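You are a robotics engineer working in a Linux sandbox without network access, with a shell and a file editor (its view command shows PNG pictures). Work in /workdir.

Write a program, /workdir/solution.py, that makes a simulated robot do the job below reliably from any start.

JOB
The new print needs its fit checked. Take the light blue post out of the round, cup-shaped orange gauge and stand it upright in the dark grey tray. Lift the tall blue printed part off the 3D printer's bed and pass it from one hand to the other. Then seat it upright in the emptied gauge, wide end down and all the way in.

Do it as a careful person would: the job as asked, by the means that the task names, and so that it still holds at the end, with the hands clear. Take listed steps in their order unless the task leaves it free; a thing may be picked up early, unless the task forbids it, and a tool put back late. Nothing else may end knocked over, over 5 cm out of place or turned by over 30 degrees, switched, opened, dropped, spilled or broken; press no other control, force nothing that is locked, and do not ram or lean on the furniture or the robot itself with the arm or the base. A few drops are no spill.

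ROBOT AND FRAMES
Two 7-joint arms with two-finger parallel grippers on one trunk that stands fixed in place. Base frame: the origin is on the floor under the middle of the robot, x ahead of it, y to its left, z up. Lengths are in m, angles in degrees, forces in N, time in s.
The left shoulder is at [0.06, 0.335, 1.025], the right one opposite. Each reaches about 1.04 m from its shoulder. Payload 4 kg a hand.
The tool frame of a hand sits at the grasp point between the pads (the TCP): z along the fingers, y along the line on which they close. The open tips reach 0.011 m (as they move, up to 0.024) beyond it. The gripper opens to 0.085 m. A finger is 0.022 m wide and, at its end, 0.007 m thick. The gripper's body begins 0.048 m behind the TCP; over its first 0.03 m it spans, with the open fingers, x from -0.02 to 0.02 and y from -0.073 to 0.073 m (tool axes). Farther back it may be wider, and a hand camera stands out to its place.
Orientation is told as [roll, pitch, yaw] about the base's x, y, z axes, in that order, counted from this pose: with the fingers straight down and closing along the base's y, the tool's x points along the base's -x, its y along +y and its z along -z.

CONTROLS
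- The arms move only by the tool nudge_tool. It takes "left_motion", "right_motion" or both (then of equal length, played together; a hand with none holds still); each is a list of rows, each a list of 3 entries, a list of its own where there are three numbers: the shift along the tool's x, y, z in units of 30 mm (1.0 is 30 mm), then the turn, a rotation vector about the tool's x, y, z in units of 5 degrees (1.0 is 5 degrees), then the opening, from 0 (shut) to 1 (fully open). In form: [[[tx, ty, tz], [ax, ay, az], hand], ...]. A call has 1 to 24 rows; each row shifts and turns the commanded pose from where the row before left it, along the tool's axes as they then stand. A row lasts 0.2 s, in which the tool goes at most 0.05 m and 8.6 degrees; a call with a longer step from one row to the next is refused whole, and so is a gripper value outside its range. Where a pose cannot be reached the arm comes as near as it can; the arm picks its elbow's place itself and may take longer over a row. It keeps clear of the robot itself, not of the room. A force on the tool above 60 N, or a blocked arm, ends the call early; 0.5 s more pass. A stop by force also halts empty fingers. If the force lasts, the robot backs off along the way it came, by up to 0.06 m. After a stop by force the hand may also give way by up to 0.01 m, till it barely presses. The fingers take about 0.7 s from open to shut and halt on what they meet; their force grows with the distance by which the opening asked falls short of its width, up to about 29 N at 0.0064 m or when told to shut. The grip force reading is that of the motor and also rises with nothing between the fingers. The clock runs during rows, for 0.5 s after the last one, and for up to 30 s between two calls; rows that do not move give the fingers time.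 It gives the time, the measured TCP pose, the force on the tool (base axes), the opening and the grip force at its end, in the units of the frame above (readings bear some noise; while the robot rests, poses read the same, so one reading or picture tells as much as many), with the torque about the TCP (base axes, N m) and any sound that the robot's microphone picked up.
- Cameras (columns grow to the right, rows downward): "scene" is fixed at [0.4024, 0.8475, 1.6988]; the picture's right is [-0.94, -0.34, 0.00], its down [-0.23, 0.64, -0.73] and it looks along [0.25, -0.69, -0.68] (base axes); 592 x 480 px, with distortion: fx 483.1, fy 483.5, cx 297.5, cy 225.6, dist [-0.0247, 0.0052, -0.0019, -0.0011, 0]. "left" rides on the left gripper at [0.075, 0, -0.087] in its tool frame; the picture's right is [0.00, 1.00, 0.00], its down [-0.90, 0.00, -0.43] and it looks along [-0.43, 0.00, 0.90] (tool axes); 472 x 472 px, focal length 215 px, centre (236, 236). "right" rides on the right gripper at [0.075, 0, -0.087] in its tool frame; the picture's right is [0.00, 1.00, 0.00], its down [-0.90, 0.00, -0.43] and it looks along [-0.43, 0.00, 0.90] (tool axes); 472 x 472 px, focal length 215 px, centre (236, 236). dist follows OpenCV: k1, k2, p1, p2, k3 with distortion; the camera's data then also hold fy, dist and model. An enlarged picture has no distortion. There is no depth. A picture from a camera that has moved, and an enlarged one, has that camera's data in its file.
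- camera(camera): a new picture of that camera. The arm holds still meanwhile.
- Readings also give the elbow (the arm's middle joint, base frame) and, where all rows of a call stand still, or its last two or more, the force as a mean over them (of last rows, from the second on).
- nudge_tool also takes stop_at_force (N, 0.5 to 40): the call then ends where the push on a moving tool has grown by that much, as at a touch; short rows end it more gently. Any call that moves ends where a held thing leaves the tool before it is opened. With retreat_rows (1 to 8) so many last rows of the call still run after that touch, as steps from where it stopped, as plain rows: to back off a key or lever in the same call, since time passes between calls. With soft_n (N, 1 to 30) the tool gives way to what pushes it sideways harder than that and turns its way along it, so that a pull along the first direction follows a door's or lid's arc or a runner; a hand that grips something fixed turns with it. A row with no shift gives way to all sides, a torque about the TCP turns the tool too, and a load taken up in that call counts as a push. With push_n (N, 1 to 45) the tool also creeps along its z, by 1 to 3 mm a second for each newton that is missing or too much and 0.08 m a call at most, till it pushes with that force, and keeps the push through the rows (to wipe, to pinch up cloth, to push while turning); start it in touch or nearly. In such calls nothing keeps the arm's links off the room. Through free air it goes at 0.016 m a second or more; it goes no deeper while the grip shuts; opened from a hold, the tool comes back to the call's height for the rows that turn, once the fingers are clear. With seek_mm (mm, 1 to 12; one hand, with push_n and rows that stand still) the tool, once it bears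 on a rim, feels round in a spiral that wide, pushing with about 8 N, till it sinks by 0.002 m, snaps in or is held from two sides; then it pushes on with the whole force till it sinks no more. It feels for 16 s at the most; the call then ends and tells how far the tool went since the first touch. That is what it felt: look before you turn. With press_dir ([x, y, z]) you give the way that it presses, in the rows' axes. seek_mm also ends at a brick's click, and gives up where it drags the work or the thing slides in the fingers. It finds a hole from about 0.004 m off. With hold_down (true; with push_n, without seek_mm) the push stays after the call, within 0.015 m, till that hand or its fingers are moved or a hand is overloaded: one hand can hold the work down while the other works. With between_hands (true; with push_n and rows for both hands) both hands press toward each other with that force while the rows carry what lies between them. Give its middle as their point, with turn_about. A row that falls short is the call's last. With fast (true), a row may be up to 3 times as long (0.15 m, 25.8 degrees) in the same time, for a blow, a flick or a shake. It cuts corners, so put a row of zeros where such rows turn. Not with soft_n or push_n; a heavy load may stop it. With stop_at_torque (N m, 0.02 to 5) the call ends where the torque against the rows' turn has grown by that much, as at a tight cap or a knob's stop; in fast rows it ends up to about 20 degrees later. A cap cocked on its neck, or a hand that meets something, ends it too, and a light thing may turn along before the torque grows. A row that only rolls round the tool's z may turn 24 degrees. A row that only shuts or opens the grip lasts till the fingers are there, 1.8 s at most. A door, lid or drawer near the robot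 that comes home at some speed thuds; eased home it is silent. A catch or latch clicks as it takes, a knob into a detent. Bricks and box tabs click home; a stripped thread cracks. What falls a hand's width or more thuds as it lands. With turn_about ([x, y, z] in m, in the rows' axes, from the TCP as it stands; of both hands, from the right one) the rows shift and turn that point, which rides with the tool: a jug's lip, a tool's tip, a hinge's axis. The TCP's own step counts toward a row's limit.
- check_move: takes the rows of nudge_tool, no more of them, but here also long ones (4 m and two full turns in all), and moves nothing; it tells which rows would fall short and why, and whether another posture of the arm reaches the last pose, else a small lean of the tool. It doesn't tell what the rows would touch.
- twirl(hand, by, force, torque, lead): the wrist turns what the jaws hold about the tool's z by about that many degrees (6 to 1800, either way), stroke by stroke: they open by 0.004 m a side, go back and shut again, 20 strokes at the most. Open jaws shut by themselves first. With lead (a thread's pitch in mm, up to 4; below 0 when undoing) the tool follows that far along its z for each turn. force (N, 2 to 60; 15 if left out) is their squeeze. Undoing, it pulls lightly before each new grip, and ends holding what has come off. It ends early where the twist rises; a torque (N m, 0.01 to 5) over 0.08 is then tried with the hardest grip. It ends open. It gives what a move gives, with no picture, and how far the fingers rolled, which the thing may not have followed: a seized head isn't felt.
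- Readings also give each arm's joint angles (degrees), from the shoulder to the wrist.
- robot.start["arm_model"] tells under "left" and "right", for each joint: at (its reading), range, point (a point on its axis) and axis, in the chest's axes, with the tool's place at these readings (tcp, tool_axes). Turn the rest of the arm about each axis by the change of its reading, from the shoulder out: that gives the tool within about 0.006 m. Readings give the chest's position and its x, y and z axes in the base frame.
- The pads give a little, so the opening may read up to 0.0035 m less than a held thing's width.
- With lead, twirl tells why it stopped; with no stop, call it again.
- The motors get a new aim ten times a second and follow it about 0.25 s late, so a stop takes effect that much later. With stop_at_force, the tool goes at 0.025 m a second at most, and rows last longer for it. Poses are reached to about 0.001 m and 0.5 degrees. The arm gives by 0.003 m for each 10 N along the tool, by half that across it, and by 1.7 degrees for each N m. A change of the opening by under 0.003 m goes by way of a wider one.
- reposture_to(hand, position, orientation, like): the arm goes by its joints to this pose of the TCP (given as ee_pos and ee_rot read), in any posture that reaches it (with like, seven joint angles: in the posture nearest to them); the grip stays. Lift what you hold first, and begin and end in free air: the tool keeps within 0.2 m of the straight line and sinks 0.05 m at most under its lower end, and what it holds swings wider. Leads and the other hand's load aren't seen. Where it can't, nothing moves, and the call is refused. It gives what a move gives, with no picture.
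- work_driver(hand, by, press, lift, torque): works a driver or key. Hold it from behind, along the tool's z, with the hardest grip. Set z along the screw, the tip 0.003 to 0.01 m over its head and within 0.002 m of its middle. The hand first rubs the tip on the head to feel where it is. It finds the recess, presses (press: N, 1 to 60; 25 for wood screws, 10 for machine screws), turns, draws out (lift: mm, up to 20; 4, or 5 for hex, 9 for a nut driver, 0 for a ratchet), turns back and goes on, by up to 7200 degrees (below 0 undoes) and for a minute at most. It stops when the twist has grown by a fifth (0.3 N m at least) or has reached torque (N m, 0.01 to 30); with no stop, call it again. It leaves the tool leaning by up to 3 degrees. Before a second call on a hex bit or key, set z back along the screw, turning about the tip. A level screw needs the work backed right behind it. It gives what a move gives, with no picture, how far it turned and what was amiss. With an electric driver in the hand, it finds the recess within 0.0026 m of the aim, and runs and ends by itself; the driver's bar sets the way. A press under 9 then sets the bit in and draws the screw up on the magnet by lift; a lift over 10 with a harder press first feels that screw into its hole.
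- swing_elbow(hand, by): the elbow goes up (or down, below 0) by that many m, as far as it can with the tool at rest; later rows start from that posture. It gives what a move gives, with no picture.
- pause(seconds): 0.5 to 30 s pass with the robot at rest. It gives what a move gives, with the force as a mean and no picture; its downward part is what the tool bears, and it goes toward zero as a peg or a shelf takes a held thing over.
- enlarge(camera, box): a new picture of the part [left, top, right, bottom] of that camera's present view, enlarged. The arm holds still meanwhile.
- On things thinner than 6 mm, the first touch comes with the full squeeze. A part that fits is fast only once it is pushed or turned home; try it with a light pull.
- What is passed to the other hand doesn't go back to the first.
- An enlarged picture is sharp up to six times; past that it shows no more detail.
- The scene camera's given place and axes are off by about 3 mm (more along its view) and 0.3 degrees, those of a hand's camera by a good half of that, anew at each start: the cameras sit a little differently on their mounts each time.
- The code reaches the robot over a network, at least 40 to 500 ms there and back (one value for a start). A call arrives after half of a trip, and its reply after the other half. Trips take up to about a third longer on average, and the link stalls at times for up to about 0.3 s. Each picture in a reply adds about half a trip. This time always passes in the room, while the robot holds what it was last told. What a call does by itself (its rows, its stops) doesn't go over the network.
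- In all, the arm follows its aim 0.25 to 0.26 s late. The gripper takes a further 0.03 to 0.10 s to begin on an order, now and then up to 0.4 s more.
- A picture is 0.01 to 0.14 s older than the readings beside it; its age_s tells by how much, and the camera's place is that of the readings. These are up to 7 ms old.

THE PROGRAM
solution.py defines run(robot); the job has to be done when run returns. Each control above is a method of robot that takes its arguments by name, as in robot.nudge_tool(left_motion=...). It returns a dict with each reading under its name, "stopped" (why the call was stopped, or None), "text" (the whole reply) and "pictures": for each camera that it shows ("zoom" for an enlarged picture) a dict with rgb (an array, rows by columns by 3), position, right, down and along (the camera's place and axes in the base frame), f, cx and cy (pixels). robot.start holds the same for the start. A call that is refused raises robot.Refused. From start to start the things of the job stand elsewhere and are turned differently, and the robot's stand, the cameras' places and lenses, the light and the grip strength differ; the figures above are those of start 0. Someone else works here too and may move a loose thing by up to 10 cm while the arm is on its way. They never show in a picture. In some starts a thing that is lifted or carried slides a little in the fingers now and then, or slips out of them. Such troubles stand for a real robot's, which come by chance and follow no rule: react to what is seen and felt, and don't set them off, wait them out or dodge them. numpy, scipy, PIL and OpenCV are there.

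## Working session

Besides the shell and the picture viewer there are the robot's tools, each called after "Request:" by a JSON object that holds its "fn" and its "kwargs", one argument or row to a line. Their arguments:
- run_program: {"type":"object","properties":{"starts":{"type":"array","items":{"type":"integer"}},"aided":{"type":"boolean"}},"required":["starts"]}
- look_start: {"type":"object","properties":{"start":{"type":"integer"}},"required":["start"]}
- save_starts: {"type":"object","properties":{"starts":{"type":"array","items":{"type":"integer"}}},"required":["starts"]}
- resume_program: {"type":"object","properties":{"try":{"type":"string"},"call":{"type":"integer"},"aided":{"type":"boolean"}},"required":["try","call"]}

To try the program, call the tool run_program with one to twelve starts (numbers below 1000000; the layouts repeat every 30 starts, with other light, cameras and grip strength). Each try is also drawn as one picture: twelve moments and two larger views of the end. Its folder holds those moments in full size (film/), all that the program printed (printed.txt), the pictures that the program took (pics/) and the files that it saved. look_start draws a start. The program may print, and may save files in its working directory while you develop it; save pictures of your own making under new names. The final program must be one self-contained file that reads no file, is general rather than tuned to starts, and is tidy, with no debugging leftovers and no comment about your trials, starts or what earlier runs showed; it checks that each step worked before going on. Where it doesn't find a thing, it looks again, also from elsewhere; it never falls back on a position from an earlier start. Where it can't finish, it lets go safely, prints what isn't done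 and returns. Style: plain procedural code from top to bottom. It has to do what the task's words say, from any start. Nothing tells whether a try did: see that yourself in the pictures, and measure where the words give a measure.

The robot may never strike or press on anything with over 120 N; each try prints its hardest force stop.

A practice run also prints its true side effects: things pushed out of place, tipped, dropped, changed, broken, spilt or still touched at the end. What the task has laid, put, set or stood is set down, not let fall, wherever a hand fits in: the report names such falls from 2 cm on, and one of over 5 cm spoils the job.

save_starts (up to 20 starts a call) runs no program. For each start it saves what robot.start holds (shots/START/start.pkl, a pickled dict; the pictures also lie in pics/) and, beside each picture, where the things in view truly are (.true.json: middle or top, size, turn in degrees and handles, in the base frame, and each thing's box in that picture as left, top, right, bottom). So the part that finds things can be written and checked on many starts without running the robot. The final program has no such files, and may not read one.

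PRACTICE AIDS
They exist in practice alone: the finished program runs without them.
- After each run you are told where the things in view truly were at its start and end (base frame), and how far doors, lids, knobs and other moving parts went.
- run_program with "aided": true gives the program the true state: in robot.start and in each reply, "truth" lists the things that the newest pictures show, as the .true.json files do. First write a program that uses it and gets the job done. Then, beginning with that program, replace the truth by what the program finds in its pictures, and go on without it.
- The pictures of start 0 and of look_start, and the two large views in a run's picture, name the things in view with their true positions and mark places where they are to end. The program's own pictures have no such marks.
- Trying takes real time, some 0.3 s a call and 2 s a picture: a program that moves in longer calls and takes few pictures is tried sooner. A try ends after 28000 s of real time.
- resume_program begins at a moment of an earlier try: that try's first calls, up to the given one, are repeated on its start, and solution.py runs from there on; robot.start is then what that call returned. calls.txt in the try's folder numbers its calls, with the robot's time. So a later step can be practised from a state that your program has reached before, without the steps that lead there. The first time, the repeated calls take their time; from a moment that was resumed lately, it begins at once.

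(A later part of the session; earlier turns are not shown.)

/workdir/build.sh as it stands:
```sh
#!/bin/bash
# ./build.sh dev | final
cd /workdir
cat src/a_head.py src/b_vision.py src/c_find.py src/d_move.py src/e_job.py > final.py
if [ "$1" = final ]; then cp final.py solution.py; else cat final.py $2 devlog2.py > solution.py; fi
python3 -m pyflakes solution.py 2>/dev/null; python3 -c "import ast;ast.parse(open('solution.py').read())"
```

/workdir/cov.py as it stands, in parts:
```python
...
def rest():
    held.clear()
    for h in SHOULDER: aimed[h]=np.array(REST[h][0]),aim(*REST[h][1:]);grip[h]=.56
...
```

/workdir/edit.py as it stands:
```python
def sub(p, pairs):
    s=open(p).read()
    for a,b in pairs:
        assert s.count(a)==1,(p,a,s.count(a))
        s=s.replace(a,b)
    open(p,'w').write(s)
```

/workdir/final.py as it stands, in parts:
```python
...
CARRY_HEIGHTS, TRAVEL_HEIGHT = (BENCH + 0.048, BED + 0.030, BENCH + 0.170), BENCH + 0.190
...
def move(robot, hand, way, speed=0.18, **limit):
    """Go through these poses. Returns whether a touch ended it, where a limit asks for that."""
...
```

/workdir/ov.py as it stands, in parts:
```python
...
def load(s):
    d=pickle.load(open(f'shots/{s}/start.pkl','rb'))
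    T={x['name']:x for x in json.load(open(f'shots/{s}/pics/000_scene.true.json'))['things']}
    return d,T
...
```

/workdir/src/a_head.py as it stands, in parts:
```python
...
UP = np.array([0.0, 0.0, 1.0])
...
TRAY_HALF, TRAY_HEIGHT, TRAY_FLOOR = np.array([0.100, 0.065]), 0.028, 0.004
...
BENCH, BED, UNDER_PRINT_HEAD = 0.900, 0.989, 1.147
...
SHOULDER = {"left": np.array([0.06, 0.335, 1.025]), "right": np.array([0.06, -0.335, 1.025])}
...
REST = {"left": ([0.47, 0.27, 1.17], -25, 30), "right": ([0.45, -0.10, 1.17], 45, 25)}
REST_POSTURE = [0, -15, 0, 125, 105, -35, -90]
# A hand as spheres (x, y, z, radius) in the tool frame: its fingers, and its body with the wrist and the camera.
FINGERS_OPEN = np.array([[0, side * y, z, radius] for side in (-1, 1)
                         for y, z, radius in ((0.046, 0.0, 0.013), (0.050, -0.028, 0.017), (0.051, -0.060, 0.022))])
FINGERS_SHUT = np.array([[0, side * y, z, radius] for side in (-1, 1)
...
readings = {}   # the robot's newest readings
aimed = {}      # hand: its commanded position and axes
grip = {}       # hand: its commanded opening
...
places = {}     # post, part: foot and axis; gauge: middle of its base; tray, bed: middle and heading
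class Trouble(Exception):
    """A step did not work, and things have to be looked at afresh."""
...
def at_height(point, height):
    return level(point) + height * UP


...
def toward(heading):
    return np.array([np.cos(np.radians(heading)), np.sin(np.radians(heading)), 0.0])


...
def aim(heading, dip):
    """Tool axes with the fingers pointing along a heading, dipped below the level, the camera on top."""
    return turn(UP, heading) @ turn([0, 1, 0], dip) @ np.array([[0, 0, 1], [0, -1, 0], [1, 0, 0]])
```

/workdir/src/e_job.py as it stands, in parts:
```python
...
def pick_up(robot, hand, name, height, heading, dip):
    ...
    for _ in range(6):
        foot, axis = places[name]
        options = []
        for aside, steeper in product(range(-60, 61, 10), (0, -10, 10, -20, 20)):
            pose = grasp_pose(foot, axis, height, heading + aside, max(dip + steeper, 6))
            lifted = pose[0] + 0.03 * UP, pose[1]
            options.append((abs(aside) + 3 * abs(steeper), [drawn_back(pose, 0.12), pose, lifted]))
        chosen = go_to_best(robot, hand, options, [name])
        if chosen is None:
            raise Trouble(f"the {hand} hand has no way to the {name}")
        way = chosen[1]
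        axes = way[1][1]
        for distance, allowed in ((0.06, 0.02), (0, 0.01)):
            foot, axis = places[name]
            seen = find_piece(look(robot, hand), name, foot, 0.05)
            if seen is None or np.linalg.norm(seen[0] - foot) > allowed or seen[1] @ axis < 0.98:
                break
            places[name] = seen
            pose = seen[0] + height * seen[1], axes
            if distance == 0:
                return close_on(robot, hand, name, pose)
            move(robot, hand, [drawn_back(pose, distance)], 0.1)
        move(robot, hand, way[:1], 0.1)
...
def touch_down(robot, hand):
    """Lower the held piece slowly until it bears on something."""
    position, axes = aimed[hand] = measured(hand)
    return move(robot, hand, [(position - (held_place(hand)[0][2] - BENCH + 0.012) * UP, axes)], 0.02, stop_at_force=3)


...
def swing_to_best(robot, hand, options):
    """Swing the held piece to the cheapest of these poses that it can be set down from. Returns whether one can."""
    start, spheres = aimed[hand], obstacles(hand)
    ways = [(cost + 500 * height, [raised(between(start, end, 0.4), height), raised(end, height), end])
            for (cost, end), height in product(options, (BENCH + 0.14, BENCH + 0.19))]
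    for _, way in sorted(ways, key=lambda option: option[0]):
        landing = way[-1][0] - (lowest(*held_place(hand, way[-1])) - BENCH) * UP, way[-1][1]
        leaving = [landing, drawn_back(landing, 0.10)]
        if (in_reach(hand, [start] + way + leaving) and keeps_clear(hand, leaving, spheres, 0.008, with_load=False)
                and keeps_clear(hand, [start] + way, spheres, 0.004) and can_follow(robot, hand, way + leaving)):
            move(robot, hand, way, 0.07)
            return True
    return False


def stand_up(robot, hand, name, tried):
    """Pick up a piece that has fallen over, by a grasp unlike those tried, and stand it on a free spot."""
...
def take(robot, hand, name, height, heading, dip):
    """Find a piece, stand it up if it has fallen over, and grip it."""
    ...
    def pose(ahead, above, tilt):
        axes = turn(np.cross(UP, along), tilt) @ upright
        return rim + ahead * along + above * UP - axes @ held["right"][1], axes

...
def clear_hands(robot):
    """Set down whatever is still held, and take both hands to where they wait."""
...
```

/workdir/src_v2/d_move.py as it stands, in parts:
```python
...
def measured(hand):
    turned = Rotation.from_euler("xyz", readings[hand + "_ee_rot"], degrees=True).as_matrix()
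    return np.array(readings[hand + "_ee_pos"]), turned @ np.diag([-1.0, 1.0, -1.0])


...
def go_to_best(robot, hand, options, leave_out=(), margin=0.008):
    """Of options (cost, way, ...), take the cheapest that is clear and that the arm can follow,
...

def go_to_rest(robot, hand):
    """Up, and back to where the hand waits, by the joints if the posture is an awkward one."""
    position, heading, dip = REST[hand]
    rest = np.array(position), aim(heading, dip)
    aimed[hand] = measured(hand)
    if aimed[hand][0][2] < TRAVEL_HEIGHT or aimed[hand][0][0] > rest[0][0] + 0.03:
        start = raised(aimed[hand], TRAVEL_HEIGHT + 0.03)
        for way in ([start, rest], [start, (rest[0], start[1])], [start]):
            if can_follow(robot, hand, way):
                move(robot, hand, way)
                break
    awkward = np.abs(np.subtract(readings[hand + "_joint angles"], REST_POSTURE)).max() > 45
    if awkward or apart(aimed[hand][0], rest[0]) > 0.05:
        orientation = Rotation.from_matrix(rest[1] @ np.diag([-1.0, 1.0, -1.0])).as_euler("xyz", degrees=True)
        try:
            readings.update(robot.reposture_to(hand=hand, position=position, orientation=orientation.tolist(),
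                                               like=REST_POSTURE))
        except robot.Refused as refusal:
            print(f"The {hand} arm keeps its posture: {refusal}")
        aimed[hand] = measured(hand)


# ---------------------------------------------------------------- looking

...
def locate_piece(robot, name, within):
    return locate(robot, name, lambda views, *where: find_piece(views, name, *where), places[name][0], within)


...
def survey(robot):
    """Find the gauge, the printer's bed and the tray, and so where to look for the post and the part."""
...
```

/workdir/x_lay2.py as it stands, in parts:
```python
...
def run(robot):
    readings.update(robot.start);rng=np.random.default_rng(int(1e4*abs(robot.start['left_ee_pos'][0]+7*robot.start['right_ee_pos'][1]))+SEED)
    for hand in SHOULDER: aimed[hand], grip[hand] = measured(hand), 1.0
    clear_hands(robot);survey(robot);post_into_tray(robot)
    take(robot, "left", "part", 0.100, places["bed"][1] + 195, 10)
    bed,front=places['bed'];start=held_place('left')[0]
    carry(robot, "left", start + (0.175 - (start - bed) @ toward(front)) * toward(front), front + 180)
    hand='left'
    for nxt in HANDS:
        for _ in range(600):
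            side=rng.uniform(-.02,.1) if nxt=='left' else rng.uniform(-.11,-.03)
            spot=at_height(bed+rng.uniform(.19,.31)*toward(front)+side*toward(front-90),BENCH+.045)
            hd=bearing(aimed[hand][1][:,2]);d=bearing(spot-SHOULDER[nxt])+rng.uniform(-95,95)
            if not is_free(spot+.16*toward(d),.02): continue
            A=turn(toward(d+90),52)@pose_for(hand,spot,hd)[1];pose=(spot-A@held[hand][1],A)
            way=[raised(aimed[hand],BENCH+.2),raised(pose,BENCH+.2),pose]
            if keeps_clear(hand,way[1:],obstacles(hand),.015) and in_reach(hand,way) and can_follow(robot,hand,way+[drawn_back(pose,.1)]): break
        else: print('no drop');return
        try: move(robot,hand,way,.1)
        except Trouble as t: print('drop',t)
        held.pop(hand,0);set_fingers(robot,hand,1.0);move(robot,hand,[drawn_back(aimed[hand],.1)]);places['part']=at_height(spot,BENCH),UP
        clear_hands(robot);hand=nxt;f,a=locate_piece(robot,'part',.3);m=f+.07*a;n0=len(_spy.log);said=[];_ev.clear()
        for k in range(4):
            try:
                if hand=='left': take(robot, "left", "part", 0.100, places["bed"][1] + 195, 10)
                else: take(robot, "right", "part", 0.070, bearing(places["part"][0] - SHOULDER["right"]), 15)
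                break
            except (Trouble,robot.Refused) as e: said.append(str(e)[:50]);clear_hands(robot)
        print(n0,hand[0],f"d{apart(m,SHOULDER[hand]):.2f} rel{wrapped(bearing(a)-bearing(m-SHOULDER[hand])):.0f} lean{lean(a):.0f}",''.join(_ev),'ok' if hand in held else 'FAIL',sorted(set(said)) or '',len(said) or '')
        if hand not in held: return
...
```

```bash
cd /workdir && python3 - <<'E'
from edit import sub
sub('src/a_head.py',[('''REST_POSTURE = [0, -15, 0, 125, 105, -35, -90]
''','''REST_POSTURE = [0, -15, 0, 125, 105, -35, -90]
# A posture with the wrist turned over, which allows those grasps from above that the first one does not.
OVERHEAD_POSTURE = [0, 5, 0, 75, 0, 95, 0]
''')])
t=open('src/d_move.py').read()
a=t.index('def go_to_rest(');b=t.index('# ---------------------------------------------------------------- looking')
print(t[a:b])
sub('src/d_move.py',[('''def go_to_rest(robot, hand):''','''def change_posture(robot, hand, pose, posture):
    orientation = Rotation.from_matrix(pose[1] @ np.diag([-1.0, 1.0, -1.0])).as_euler("xyz", degrees=True)
    try:
        readings.update(robot.reposture_to(hand=hand, position=pose[0].tolist(), orientation=orientation.tolist(),
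                                           like=posture))
    except robot.Refused as refusal:
        print(f"The {hand} arm keeps its posture: {refusal}")
    aimed[hand] = measured(hand)


def go_to_rest(robot, hand):'''),
('''        orientation = Rotation.from_matrix(rest[1] @ np.diag([-1.0, 1.0, -1.0])).as_euler("xyz", degrees=True)
        try:
            readings.update(robot.reposture_to(hand=hand, position=position, orientation=orientation.tolist(),
                                               like=REST_POSTURE))
        except robot.Refused as refusal:
            print(f"The {hand} arm keeps its posture: {refusal}")
        aimed[hand] = measured(hand)
''','''        change_posture(robot, hand, rest, REST_POSTURE)
''')])
sub('src/e_job.py',[('''        if chosen is None:
            raise Trouble(f"the {hand} hand cannot reach the fallen {name}")
''','''        if chosen is None:
            go_to_rest(robot, hand)
            change_posture(robot, hand, (aimed[hand][0], aim(REST[hand][1], 80)), OVERHEAD_POSTURE)
            chosen = go_to_best(robot, hand, options, [name], 0)
        if chosen is None:
            raise Trouble(f"the {hand} hand cannot reach the fallen {name}")
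''')])
E
cat > x_take.py <<'E'

_swing=swing_to_best
def swing_to_best(robot,hand,options):
    r=_swing(robot,hand,options);print(options.__name__,r,readings[hand+'_joint angles']);return r
_co=close_on
def close_on(robot,hand,name,pose):
    import sys
    fr=sys._getframe(1)
    if fr.f_code.co_name=='stand_up': print(fr.f_locals['chosen'][2],readings[hand+'_joint angles'])
    return _co(robot,hand,name,pose)
def run(robot):
    readings.update(robot.start)
    robot_=robot.pause(seconds=.5);readings.update(robot_)
    for hand in SHOULDER: aimed[hand], grip[hand] = measured(hand), 1.0
    clear_hands(robot);survey(robot);places['post']=places['tray'][0]+TRAY_FLOOR*UP,UP;locate_piece(robot,'post',.1)
    places['part']=at_height(places['bed'][0]+.22*toward(places['bed'][1]),BENCH),UP
    for k in range(3):
        try: take(robot, "left", "part", 0.100, places["bed"][1] + 195, 10);print('ok');break
        except (Trouble,robot.Refused) as e: print(e);clear_hands(robot)
E
./build.sh dev x_take.py; for s in 33 36 50; do echo $s; grep -n "" runs/034_start$s/calls.txt | head -0; python3 - <<E
import pickle
log=pickle.load(open('runs/034_start$s/spy.pkl','rb'))
lo={33:200,36:208,50:146}[$s]
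print([(i,log[i][0]) for i in range(lo-6,lo)])
E
done
```

```text
def go_to_rest(robot, hand):
    """Up, and back to where the hand waits, by the joints if the posture is an awkward one."""
    position, heading, dip = REST[hand]
    rest = np.array(position), aim(heading, dip)
    aimed[hand] = measured(hand)
    if aimed[hand][0][2] < TRAVEL_HEIGHT or aimed[hand][0][0] > rest[0][0] + 0.03:
        start = raised(aimed[hand], TRAVEL_HEIGHT + 0.03)
        for way in ([start, rest], [start, (rest[0], start[1])], [start]):
            if can_follow(robot, hand, way):
                move(robot, hand, way)
                break
    awkward = np.abs(np.subtract(readings[hand + "_joint angles"], REST_POSTURE)).max() > 45
    if awkward or apart(aimed[hand][0], rest[0]) > 0.05:
        orientation = Rotation.from_matrix(rest[1] @ np.diag([-1.0, 1.0, -1.0])).as_euler("xyz", degrees=True)
        try:
            readings.update(robot.reposture_to(hand=hand, position=position, orientation=orientation.tolist(),
                                               like=REST_POSTURE))
        except robot.Refused as refusal:
            print(f"The {hand} arm keeps its posture: {refusal}")
        aimed[hand] = measured(hand)



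33
[(194, 'nudge_tool'), (195, 'check_move'), (196, 'nudge_tool'), (197, 'camera'), (198, 'camera'), (199, 'camera')]
36
[(202, 'nudge_tool'), (203, 'check_move'), (204, 'nudge_tool'), (205, 'camera'), (206, 'camera'), (207, 'camera')]
50
[(140, 'check_move'), (141, 'nudge_tool'), (142, 'reposture_to'), (143, 'camera'), (144, 'camera'), (145, 'camera')]
```

```bash
cd /workdir && python3 - <<'E'
from edit import sub
sub('src/e_job.py',[("(aimed[hand][0], aim(REST[hand][1], 80))","(np.array(REST[hand][0]), aim(REST[hand][1], 80))")])
E
./build.sh dev x_take.py
```

```text
(no output)
```

Request:
{"fn": "resume_program", "kwargs": {
  "try": "034_start50",
  "call": 145,
  "aided": true
}}

```text
start 50: the program ran to its end; ended at 259 s after 68 calls; force stops 0; side effects: blue part is still touched; picture: runs/035_start50/film.png
truly, at the start (base frame, m): light blue printed post middle [0.596, 0.172, 0.975], turned 45.0 degrees; finished parts tray middle [0.745, 0.289, 0.914], turned 65.0 degrees; blue printed part middle [0.952, -0.015, 1.058], turned 45.0 degrees; orange flange gauge middle [0.596, 0.172, 0.915], turned 45.0 degrees; near touch panel middle [0.329, 0.544, 0.919], turned 49.0 degrees
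truly, at the end (base frame, m): light blue printed post middle [0.744, 0.291, 0.973], turned 68.0 degrees; finished parts tray middle [0.745, 0.289, 0.914], turned 65.0 degrees; blue printed part middle [0.83, 0.198, 0.969], turned 70.0 degrees; orange flange gauge middle [0.597, 0.172, 0.915], turned 45.0 degrees; print bed middle [0.955, -0.014, 0.98], slid to 0.0 (shut 0.0, open 0.17); gantry cable chain middle [1.063, 0.064, 1.077], slid to 0.0 (shut 0.0, open 0.085); bed cable chain middle [1.035, 0.009, 0.93], slid to 0.0 (shut 0.0, open 0.085); filament printer plug middle [1.129, 0.384, 0.985], turned 45.0 degrees; filament printer cord middle [1.16, 0.294, 0.912]; print head middle [1.033, -0.024, 1.224], slid to 0.0 (shut 0.0, open 0.11); laptop middle [0.633, -0.296, 0.91], turned 45.0 degrees; filament printer middle [1.056, -0.069, 1.181], turned 45.0 degrees; printer gantry middle [1.034, -0.087, 1.219], slid to 0.0001 (shut 0.0, open 0.168); rubber stamp middle [0.336, -0.414, 0.939], turned 45.0 degrees; left airtight box clip middle [0.778, 0.61, 0.961], turned to 0.0 degrees (shut 0.0, open 95.0)
truly, parts that move: print bed slides from 0 (shut) to 170 (open) mm: 0 at the start, 0 to 0 on the way, 0 at the end; left airtight box clip turns from 0 (shut) to 95 (open) degrees: 0 at the start, 0 to 0 on the way, 0 at the end; bed cable chain slides from 0 (shut) to 85 (open) mm: 0 at the start, 0 to 0 on the way, 0 at the end; print head slides from 0 (shut) to 110 (open) mm: 0 at the start, 0 to 0 on the way, 0 at the end; printer gantry slides from 0 (shut) to 168 (open) mm: 0 at the start, 0 to 0.1 on the way, 0.1 at the end; head cable chain slides from 0 (shut) to 55 (open) mm: 0 at the start, 0 to 0 on the way, 0 at the end; gantry cable chain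 slides from 0 (shut) to 85 (open) mm: 0 at the start, 0 to 0 on the way, 0 at the end
[44] (0.088, -30, -15, 0) [2.4, 53.5, 6.5, 40.4, -20.1, 59.0, -45.7]
[50] upright_poses True [60.4, 87.5, 86.1, 70.5, 16.9, 26.4, -103.0]
[68] ok
```

Request:
{"fn": "resume_program", "kwargs": {
  "try": "034_start33",
  "call": 199,
  "aided": true
}}

```text
start 33: the program ran to its end; ended at 363 s after 90 calls; force stops 0; side effects: blue part is still touched; picture: runs/036_start33/film.png
truly, at the start (base frame, m): light blue printed post middle [0.569, 0.216, 0.975], turned 45.0 degrees; finished parts tray middle [0.645, 0.478, 0.914], turned -27.0 degrees; blue printed part middle [0.917, 0.021, 1.058], turned 45.0 degrees; orange flange gauge middle [0.569, 0.216, 0.915], turned 45.0 degrees; near touch panel middle [0.294, 0.579, 0.919], turned 49.0 degrees; laptop middle [0.598, -0.26, 0.91], turned 45.0 degrees
truly, at the end (base frame, m): light blue printed post middle [0.639, 0.48, 0.973], turned 83.0 degrees; finished parts tray middle [0.645, 0.478, 0.914], turned -27.0 degrees; blue printed part middle [0.75, 0.292, 0.969], turned 12.0 degrees; orange flange gauge middle [0.57, 0.216, 0.915], turned 45.0 degrees; print bed middle [0.92, 0.021, 0.98], slid to 0.0 (shut 0.0, open 0.17); laptop middle [0.598, -0.26, 0.91], turned 45.0 degrees; gantry cable chain middle [1.028, 0.1, 1.077], slid to 0.0 (shut 0.0, open 0.085); left airtight box clip middle [0.751, 0.654, 0.961], turned to 0.0 degrees (shut 0.0, open 95.0); filament printer plug middle [1.094, 0.419, 0.985], turned 45.0 degrees; filament printer cord middle [1.124, 0.329, 0.912]; rubber stamp middle [0.3, -0.378, 0.939], turned 45.0 degrees; print head middle [0.998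, 0.012, 1.224], slid to 0.0 (shut 0.0, open 0.11); lid middle [0.813, 0.728, 0.961], turned 50.0 degrees; filament printer middle [1.02, -0.034, 1.181], turned 45.0 degrees; airtight box middle [0.813, 0.728, 0.931], turned 50.0 degrees
truly, parts that move: print bed slides from 0 (shut) to 170 (open) mm: 0 at the start, 0 to 0 on the way, 0 at the end; left airtight box clip turns from 0 (shut) to 95 (open) degrees: 0 at the start, 0 to 0 on the way, 0 at the end; gantry cable chain slides from 0 (shut) to 85 (open) mm: 0 at the start, 0 to 0 on the way, 0 at the end; print head slides from 0 (shut) to 110 (open) mm: 0 at the start, 0 to 0 on the way, 0 at the end; printer gantry slides from 0 (shut) to 168 (open) mm: 0 at the start, 0 to 0.1 on the way, 0.1 at the end; head cable chain slides from 0 (shut) to 55 (open) mm: 0 at the start, 0 to 0 on the way, 0 at the end; bed cable chain slides from 0 (shut) to 85 (open) mm: 0 at the start, 0 to 0 on the way, 0 at the end
[65] (0.088, -20, 5, 0) [-9.7, 60.2, 7.4, 22.5, -28.3, 89.6, -50.7]
[72] upright_poses True [68.0, 76.9, 83.0, 94.2, 21.5, 16.6, -100.7]
[90] ok
```

```bash
cd /workdir && python3 - <<'E'
import pickle
for f in ('035_start50','036_start33','033_start1029'):
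    log=pickle.load(open(f'runs/{f}/spy.pkl','rb'));print(f)
    for i,(n,k,r,st,state) in enumerate(log):
        if n in('nudge_tool','reposture_to') and 'stand_up' in st: print('  ',i,st[-2:],r['left_elbow'],r['left_ee_pos'],r['left_joint angles'],r['left_contact_force'])
E
```

```text
035_start50
   23 ['stand_up', 'set_fingers'] [-0.062, 0.3144, 1.4279] [0.47, 0.2689, 1.1701] [-9.8, -17.1, 5.3, 126.0, 116.8, -37.2, -98.0] [0.3, -0.3, 0.1]
   33 ['stand_up', 'change_posture'] [0.1113, 0.3358, 1.4419] [0.4699, 0.2692, 1.1695] [1.0, 7.0, -5.7, 77.3, -2.3, 86.1, 18.2] [0.4, 0.8, 0.1]
   35 ['go_to_best', 'move'] [0.388, 0.3229, 1.2901] [0.8446, 0.2639, 1.0153] [1.9, 51.0, 6.4, 40.4, -20.2, 61.9, -45.9] [0.8, 0.3, -0.6]
   40 ['go_to_best', 'move'] [0.3882, 0.3258, 1.2905] [0.8434, 0.267, 1.0136] [1.5, 50.9, 6.1, 40.9, -20.3, 61.7, -45.2] [-0.4, -0.3, 0.0]
   44 ['stand_up', 'move'] [0.4015, 0.3201, 1.272] [0.857, 0.2606, 0.9877] [2.4, 53.5, 6.5, 40.4, -20.1, 59.0, -45.7] [-0.4, -0.2, -0.1]
   45 ['close_on', 'move'] [0.426, 0.3154, 1.2288] [0.8853, 0.2495, 0.9356] [3.0, 60.8, 6.7, 34.2, -20.3, 57.6, -46.6] [0.2, -0.8, -0.6]
   47 ['close_on', 'set_fingers'] [0.426, 0.3154, 1.2288] [0.8853, 0.2494, 0.9356] [3.0, 60.9, 6.6, 34.2, -20.4, 57.7, -46.6] [0.2, 0.3, -0.1]
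   48 ['stand_up', 'move'] [0.4004, 0.3236, 1.2764] [0.856, 0.2614, 0.987] [2.4, 53.3, 6.4, 40.8, -20.0, 58.7, -45.7] [-0.6, 0.2, -1.0]
   50 ['swing_to_best', 'move'] [0.2777, -0.0295, 1.0359] [0.8377, 0.2033, 1.0325] [60.4, 87.5, 86.1, 70.5, 16.9, 26.4, -103.0] [-0.3, -0.3, -1.0]
   51 ['touch_down', 'move'] [0.2767, -0.0273, 1.0062] [0.8373, 0.2033, 0.9953] [60.3, 91.5, 86.1, 70.0, 15.4, 27.0, -105.7] [0.9, -0.6, 0.1]
   52 ['let_go', 'set_fingers'] [0.2767, -0.0273, 1.0062] [0.8373, 0.2033, 0.9952] [60.3, 91.5, 86.1, 70.0, 15.4, 27.0, -105.7] [-0.9, 0.4, 0.7]
   53 ['let_go', 'move'] [0.1925, -0.0703, 1.0071] [0.7562, 0.1447, 0.9897] [72.9, 91.6, 85.1, 78.8, 14.5, 30.7, -105.6] [0.0, -0.6, -1.0]
   55 ['go_to_rest', 'move'] [0.0152, 0.1693, 1.4118] [0.4717, 0.2704, 1.1708] [112.3, 22.6, 153.5, 126.4, 106.0, -65.8, -85.0] [-0.3, 0.0, 0.5]
   56 ['go_to_rest', 'change_posture'] [-0.0622, 0.3185, 1.4299] [0.4699, 0.2697, 1.1699] [-7.9, -17.1, 6.9, 125.9, 117.5, -36.8, -98.8] [-0.7, -0.5, 0.0]
036_start33
   23 ['stand_up', 'set_fingers'] [-0.0624, 0.3127, 1.4245] [0.4691, 0.2695, 1.1697] [-9.9, -17.2, 5.5, 126.0, 116.8, -37.6, -98.1] [-0.3, 0.2, -0.4]
   54 ['stand_up', 'change_posture'] [0.1096, 0.3344, 1.4427] [0.47, 0.2701, 1.17] [1.0, 7.0, -5.3, 77.2, -2.7, 86.3, 18.8] [-0.3, -0.1, -0.4]
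   56 ['go_to_best', 'move'] [0.4087, 0.4012, 1.2503] [0.7764, 0.3652, 1.0161] [-10.6, 57.7, 7.7, 23.0, -28.4, 91.7, -51.4] [-0.8, -0.2, 0.0]
   61 ['go_to_best', 'move'] [0.4178, 0.4019, 1.2404] [0.7813, 0.3647, 1.0174] [-10.7, 59.1, 7.6, 19.6, -28.4, 93.1, -51.3] [-0.3, 0.1, -0.3]
   65 ['stand_up', 'move'] [0.4192, 0.3985, 1.2313] [0.7884, 0.355, 0.9892] [-9.7, 60.2, 7.4, 22.5, -28.3, 89.6, -50.7] [-0.3, -0.4, -0.1]
   66 ['close_on', 'move'] [0.4276, 0.3874, 1.2204] [0.8004, 0.3351, 0.9352] [-7.7, 62.0, 7.1, 28.5, -28.2, 82.0, -48.7] [-0.4, -0.8, 0.1]
   68 ['close_on', 'set_fingers'] [0.4283, 0.384, 1.2234] [0.8004, 0.3352, 0.9354] [-7.7, 61.8, 7.1, 28.8, -28.2, 81.8, -48.6] [-0.7, 1.0, 0.6]
   69 ['stand_up', 'move'] [0.4168, 0.3975, 1.2318] [0.7881, 0.3563, 0.9893] [-9.9, 60.2, 7.0, 22.3, -28.0, 89.8, -50.2] [0.6, 0.5, -0.7]
   71 ['swing_to_best', 'move'] [0.2241, -0.0359, 1.147] [0.7415, 0.2849, 1.0409] [67.1, 72.3, 80.6, 93.6, 21.8, 17.2, -98.6] [-0.4, -0.1, -0.6]
   72 ['swing_to_best', 'move'] [0.224, -0.0458, 1.1147] [0.7396, 0.283, 1.039] [68.0, 76.9, 83.0, 94.2, 21.5, 16.6, -100.7] [0.1, -0.3, -0.6]
   73 ['touch_down', 'move'] [0.2281, -0.0536, 1.0674] [0.739, 0.283, 0.9892] [68.0, 83.3, 82.1, 94.7, 18.4, 15.5, -104.0] [-0.4, 0.6, 1.7]
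   74 ['let_go', 'set_fingers'] [0.2279, -0.0518, 1.0665] [0.7399, 0.2836, 0.9891] [67.8, 83.3, 82.1, 94.6, 18.4, 15.5, -104.0] [0.9, 0.6, -0.8]
   75 ['let_go', 'move'] [0.1373, -0.0803, 1.0823] [0.6629, 0.2176, 0.9973] [80.9, 81.3, 81.8, 100.2, 17.2, 23.2, -102.9] [-0.3, 0.2, -0.2]
   77 ['go_to_rest', 'move'] [-0.0091, 0.2027, 1.4208] [0.4694, 0.2681, 1.1691] [125.5, 20.2, 160.9, 126.5, 108.6, -59.0, -87.1] [-0.2, -0.2, -0.1]
   78 ['go_to_rest', 'change_posture'] [-0.0629, 0.3167, 1.4274] [0.4698, 0.2698, 1.1701] [-8.1, -17.3, 6.7, 126.2, 116.9, -36.7, -98.3] [0.0, 0.1, -0.4]
033_start1029
   22 ['stand_up', 'set_fingers'] [-0.0667, 0.3287, 1.426] [0.4704, 0.2703, 1.1697] [-2.1, -17.4, 10.9, 126.1, 119.1, -34.8, -100.3] [-0.3, 0.0, -0.2]
   24 ['go_to_best', 'move'] [0.3907, 0.2924, 1.2827] [0.788, 0.3079, 1.0131] [7.7, 51.8, 30.4, 36.9, 147.4, -79.8, -148.6] [-0.6, 0.3, 0.8]
   29 ['go_to_best', 'move'] [0.3927, 0.2934, 1.2779] [0.792, 0.3087, 1.0128] [7.1, 52.5, 30.2, 35.3, 147.2, -80.4, -148.5] [-0.9, 0.5, -0.3]
   33 ['stand_up', 'move'] [0.3964, 0.2897, 1.2743] [0.8002, 0.3058, 0.9838] [7.8, 53.3, 30.0, 39.8, 145.8, -75.0, -146.5] [-0.3, 0.1, 0.0]
   34 ['close_on', 'move'] [0.4173, 0.2854, 1.2426] [0.8186, 0.2985, 0.9272] [8.4, 58.1, 30.2, 40.3, 143.8, -70.1, -145.7] [-0.5, -0.4, -0.1]
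   36 ['close_on', 'set_fingers'] [0.4173, 0.2854, 1.2426] [0.8185, 0.2987, 0.928] [8.4, 58.0, 30.3, 40.3, 143.8, -70.1, -145.8] [0.1, 0.1, 0.2]
   37 ['stand_up', 'move'] [0.3985, 0.2846, 1.2733] [0.7994, 0.3062, 0.9841] [8.5, 53.5, 32.1, 39.7, 144.3, -75.6, -146.2] [0.8, -0.2, -1.1]
   39 ['swing_to_best', 'move'] [0.3687, 0.3963, 1.3021] [0.7876, 0.31, 1.0344] [-11.4, 48.4, -2.4, 108.2, 28.9, -71.7, -9.5] [-0.2, 0.0, -0.5]
   40 ['touch_down', 'move'] [0.3896, 0.4028, 1.2772] [0.7878, 0.3106, 0.9954] [-11.5, 53.6, -2.5, 107.6, 28.5, -75.8, -7.1] [0.3, 0.0, 0.5]
   41 ['let_go', 'set_fingers'] [0.3896, 0.4028, 1.2772] [0.7878, 0.3106, 0.9953] [-11.5, 53.6, -2.5, 107.6, 28.5, -75.8, -7.1] [0.2, 0.0, 1.0]
   42 ['let_go', 'move'] [0.3706, 0.4352, 1.2882] [0.692, 0.3398, 0.9895] [-17.5, 51.6, -0.7, 124.3, 34.4, -89.4, -1.9] [0.3, -0.3, 0.2]
   44 ['go_to_rest', 'move'] [-0.0484, 0.2656, 1.4282] [0.4692, 0.2719, 1.1698] [-33.0, -17.0, -9.9, 125.9, 110.4, -45.9, -91.6] [-0.6, 0.8, -0.4]
```

View /workdir/runs/036_start33/film.png

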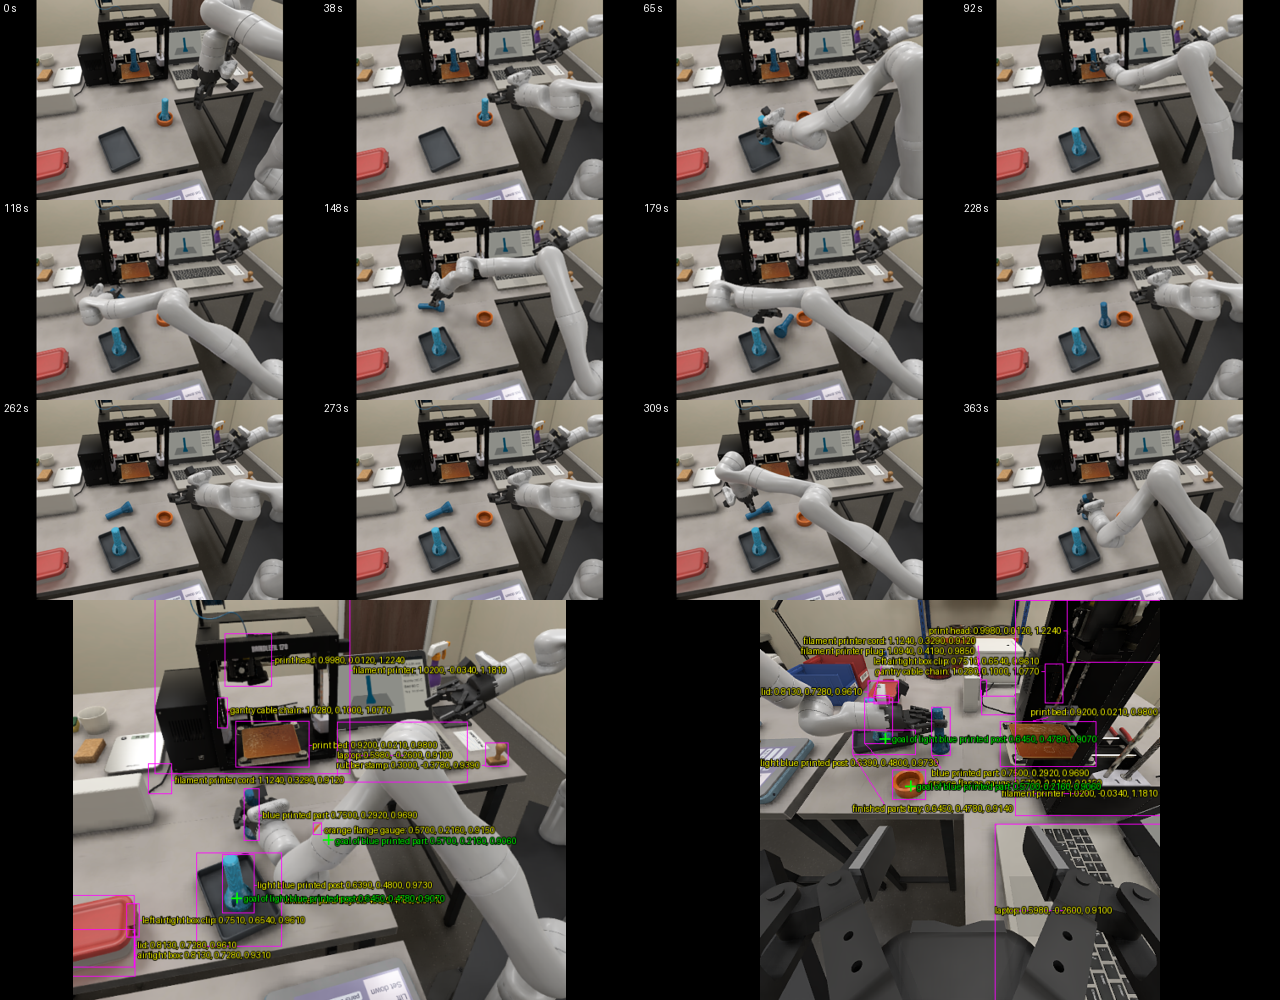

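```bash
cd /workdir && python3 - <<'E'
import pickle,glob
out=[]
for f in sorted(glob.glob('runs/0[123]*/spy.pkl')):
    if int(f[5:8])<15: continue
    try: log=pickle.load(open(f,'rb'))
    except Exception as e: continue
    best=None
    for i,e in enumerate(log):
        n,k,r,st=e[:4]
        if isinstance(r,dict):
            for h in('left','right'):
                if h+'_elbow' in r and (best is None or r[h+'_elbow'][2]<best[0]): best=(r[h+'_elbow'][2],f[5:-8],i,h,r[h+'_elbow'],st[-3:],r[h+'_joint angles'][5])
    out.append(best)
for b in sorted(out)[:12]: print(b)
print(len(out),sorted(out)[len(out)//2][0])
E
```

```text
(0.9201, '019_start36', 154, 'left', [0.1956, -0.0595, 0.9201], ['stand_up', 'let_go', 'move'], -33.0)
(0.9511, '019_start33', 210, 'left', [0.2491, -0.0379, 0.9511], ['stand_up', 'touch_down', 'move'], -73.4)
(0.9758, '018_start51', 217, 'left', [0.2023, -0.0661, 0.9758], ['stand_up', 'let_go', 'move'], -70.4)
(0.987, '019_start51', 106, 'left', [0.3723, 0.0537, 0.987], ['stand_up', 'touch_down', 'move'], -81.9)
(0.992, '017_start33', 178, 'left', [0.1937, -0.0698, 0.992], ['stand_up', 'let_go', 'set_fingers'], -47.1)
(1.0062, '035_start50', 51, 'left', [0.2767, -0.0273, 1.0062], ['stand_up', 'touch_down', 'move'], 27.0)
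(1.0131, '020_start50', 235, 'left', [0.4156, 0.5619, 1.0131], ['stand_up', 'touch_down', 'move'], 35.6)
(1.0155, '017_start36', 148, 'left', [0.2514, -0.0434, 1.0155], ['stand_up', 'let_go', 'set_fingers'], -54.1)
(1.0173, '018_start36', 147, 'left', [0.2472, -0.0482, 1.0173], ['stand_up', 'let_go', 'set_fingers'], -52.9)
(1.0248, '018_start50', 135, 'left', [0.2231, -0.0586, 1.0248], ['stand_up', 'close_on', 'move'], -78.5)
(1.0258, '018_start33', 200, 'left', [0.1053, -0.0863, 1.0258], ['stand_up', 'let_go', 'move'], -54.5)
(1.0379, '020_start49', 103, 'left', [0.3823, 0.5994, 1.0379], ['pick_up', 'close_on', 'move'], 28.0)
75 1.2419
```

```bash
cd /workdir && python3 - <<'E'
from edit import sub
sub('src/e_job.py',[('''    """Lower the held piece slowly until it bears on something."""
''','''    """Lower the held piece slowly until it bears on something, with the elbow well above the benches."""
    elbow = readings[hand + "_elbow"][2]
    if elbow < TRAVEL_HEIGHT + 0.03:
        readings.update(robot.swing_elbow(hand=hand, by=TRAVEL_HEIGHT + 0.07 - elbow))
''')])
E
./build.sh dev x_take.py
```

```text
(no output)
```

Request:
{"fn": "resume_program", "kwargs": {
  "try": "034_start50",
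  "call": 145,
  "aided": true
}}

```text
start 50: the program ran to its end; ended at 254 s after 71 calls; force stops 0; side effects: blue part is still touched; picture: runs/037_start50/film.png
truly, at the start (base frame, m): light blue printed post middle [0.596, 0.172, 0.975], turned 45.0 degrees; finished parts tray middle [0.745, 0.289, 0.914], turned 65.0 degrees; blue printed part middle [0.952, -0.015, 1.058], turned 45.0 degrees; orange flange gauge middle [0.596, 0.172, 0.915], turned 45.0 degrees; near touch panel middle [0.329, 0.544, 0.919], turned 49.0 degrees
truly, at the end (base frame, m): light blue printed post middle [0.744, 0.291, 0.973], turned 68.0 degrees; finished parts tray middle [0.745, 0.289, 0.914], turned 65.0 degrees; blue printed part middle [0.83, 0.197, 0.969], turned 68.0 degrees; orange flange gauge middle [0.597, 0.172, 0.915], turned 45.0 degrees; print bed middle [0.955, -0.014, 0.98], slid to 0.0 (shut 0.0, open 0.17); gantry cable chain middle [1.063, 0.064, 1.077], slid to 0.0 (shut 0.0, open 0.085); bed cable chain middle [1.035, 0.009, 0.93], slid to 0.0 (shut 0.0, open 0.085); filament printer plug middle [1.129, 0.384, 0.985], turned 45.0 degrees; filament printer cord middle [1.16, 0.294, 0.912]; laptop middle [0.633, -0.296, 0.91], turned 45.0 degrees; print head middle [1.033, -0.024, 1.224], slid to 0.0 (shut 0.0, open 0.11); filament printer middle [1.056, -0.069, 1.181], turned 45.0 degrees; printer gantry middle [1.034, -0.087, 1.219], slid to 0.0001 (shut 0.0, open 0.168); rubber stamp middle [0.336, -0.414, 0.939], turned 45.0 degrees; left airtight box clip middle [0.778, 0.61, 0.961], turned to 0.0 degrees (shut 0.0, open 95.0)
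truly, parts that move: print bed slides from 0 (shut) to 170 (open) mm: 0 at the start, 0 to 0 on the way, 0 at the end; gantry cable chain slides from 0 (shut) to 85 (open) mm: 0 at the start, 0 to 0 on the way, 0 at the end; bed cable chain slides from 0 (shut) to 85 (open) mm: 0 at the start, 0 to 0 on the way, 0 at the end; left airtight box clip turns from 0 (shut) to 95 (open) degrees: 0 at the start, 0 to 0 on the way, 0 at the end; print head slides from 0 (shut) to 110 (open) mm: 0 at the start, 0 to 0 on the way, 0 at the end; printer gantry slides from 0 (shut) to 168 (open) mm: 0.1 at the start, 0.1 to 0.1 on the way, 0.1 at the end
[47] (0.088, -30, -15, 0) [2.3, 53.8, 7.3, 39.8, -21.7, 59.6, -44.7]
[53] upright_poses True [60.5, 87.9, 86.6, 70.1, 15.3, 27.1, -101.7]
[71] ok
```

```bash
cd /workdir && python3 - <<'E'
import pickle,glob
f=sorted(glob.glob('runs/0*_start50'))[-1];print(f)
log=pickle.load(open(f+'/spy.pkl','rb'))
for i,(n,k,r,st,state) in enumerate(log):
    if n in('nudge_tool','reposture_to','swing_elbow') and 'stand_up' in st and i>47: print('  ',i,n,st[-2:],r['left_elbow'],r['left_ee_pos'],r['left_joint angles'],r['stopped'])
E
sed -i 's/^SEED=3/SEED=4/' x_lay2.py; sed -i 's/rng.uniform(-.02,.1) if nxt/rng.uniform(-.06,.05) if nxt/; s/rng.uniform(.19,.31)/rng.uniform(.2,.33)/' x_lay2.py; ./build.sh dev x_lay2.py
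```

```text
runs/037_start50
   48 nudge_tool ['close_on', 'move'] [0.4278, 0.3146, 1.2276] [0.8847, 0.2491, 0.9361] [3.0, 61.0, 7.5, 33.7, -21.9, 58.4, -45.8] None
   50 nudge_tool ['close_on', 'set_fingers'] [0.4272, 0.3176, 1.2289] [0.8845, 0.2494, 0.9358] [2.9, 61.0, 7.4, 33.8, -21.9, 58.4, -45.8] None
   51 nudge_tool ['stand_up', 'move'] [0.4008, 0.3225, 1.2713] [0.8569, 0.2617, 0.9863] [2.3, 53.8, 7.2, 40.0, -21.5, 59.7, -44.8] None
   53 nudge_tool ['swing_to_best', 'move'] [0.2791, -0.0308, 1.033] [0.8371, 0.2018, 1.0314] [60.5, 87.9, 86.6, 70.1, 15.3, 27.1, -101.7] None
   54 swing_elbow ['stand_up', 'touch_down'] [0.3117, 0.0222, 1.1601] [0.837, 0.2023, 1.0315] [52.1, 70.1, 48.9, 69.6, 73.4, 45.7, -134.0] None
   55 nudge_tool ['touch_down', 'move'] [0.3154, 0.0169, 1.1333] [0.8369, 0.2017, 0.9942] [52.0, 74.0, 48.9, 69.1, 73.0, 46.1, -137.4] stopped in row 12 (left hand): the force on the tool changed by as much as was asked; the commanded pose now lies on the row's line, as far along as the tool got
   56 nudge_tool ['let_go', 'set_fingers'] [0.3154, 0.0169, 1.1333] [0.8369, 0.2017, 0.9942] [52.0, 74.0, 48.9, 69.1, 73.0, 46.1, -137.4] None
   57 nudge_tool ['let_go', 'move'] [0.2473, -0.0232, 1.151] [0.7553, 0.1431, 0.9887] [63.0, 71.7, 47.5, 77.9, 70.4, 51.9, -139.1] None
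   59 nudge_tool ['go_to_rest', 'move'] [-0.0715, 0.388, 1.4178] [0.4702, 0.2704, 1.1698] [21.0, -20.4, 25.9, 126.8, 130.7, -26.1, -111.1] None
```

```bash
cd /workdir && python3 - <<'E'
from edit import sub
sub('src/e_job.py',[('''    """Lower the held piece slowly until it bears on something, with the elbow well above the benches."""
    elbow = readings[hand + "_elbow"][2]
    if elbow < TRAVEL_HEIGHT + 0.03:
        readings.update(robot.swing_elbow(hand=hand, by=TRAVEL_HEIGHT + 0.07 - elbow))
''','''    """Lower the held piece slowly until it bears on something."""
'''),
('''            move(robot, hand, way, 0.07)
            return True
''','''            move(robot, hand, way, 0.07)
            elbow = readings[hand + "_elbow"][2]
            if elbow < TRAVEL_HEIGHT + 0.03:
                readings.update(robot.swing_elbow(hand=hand, by=TRAVEL_HEIGHT + 0.07 - elbow))
            return True
''')])
E
./build.sh dev x_lay2.py
```

```text
(no output)
```

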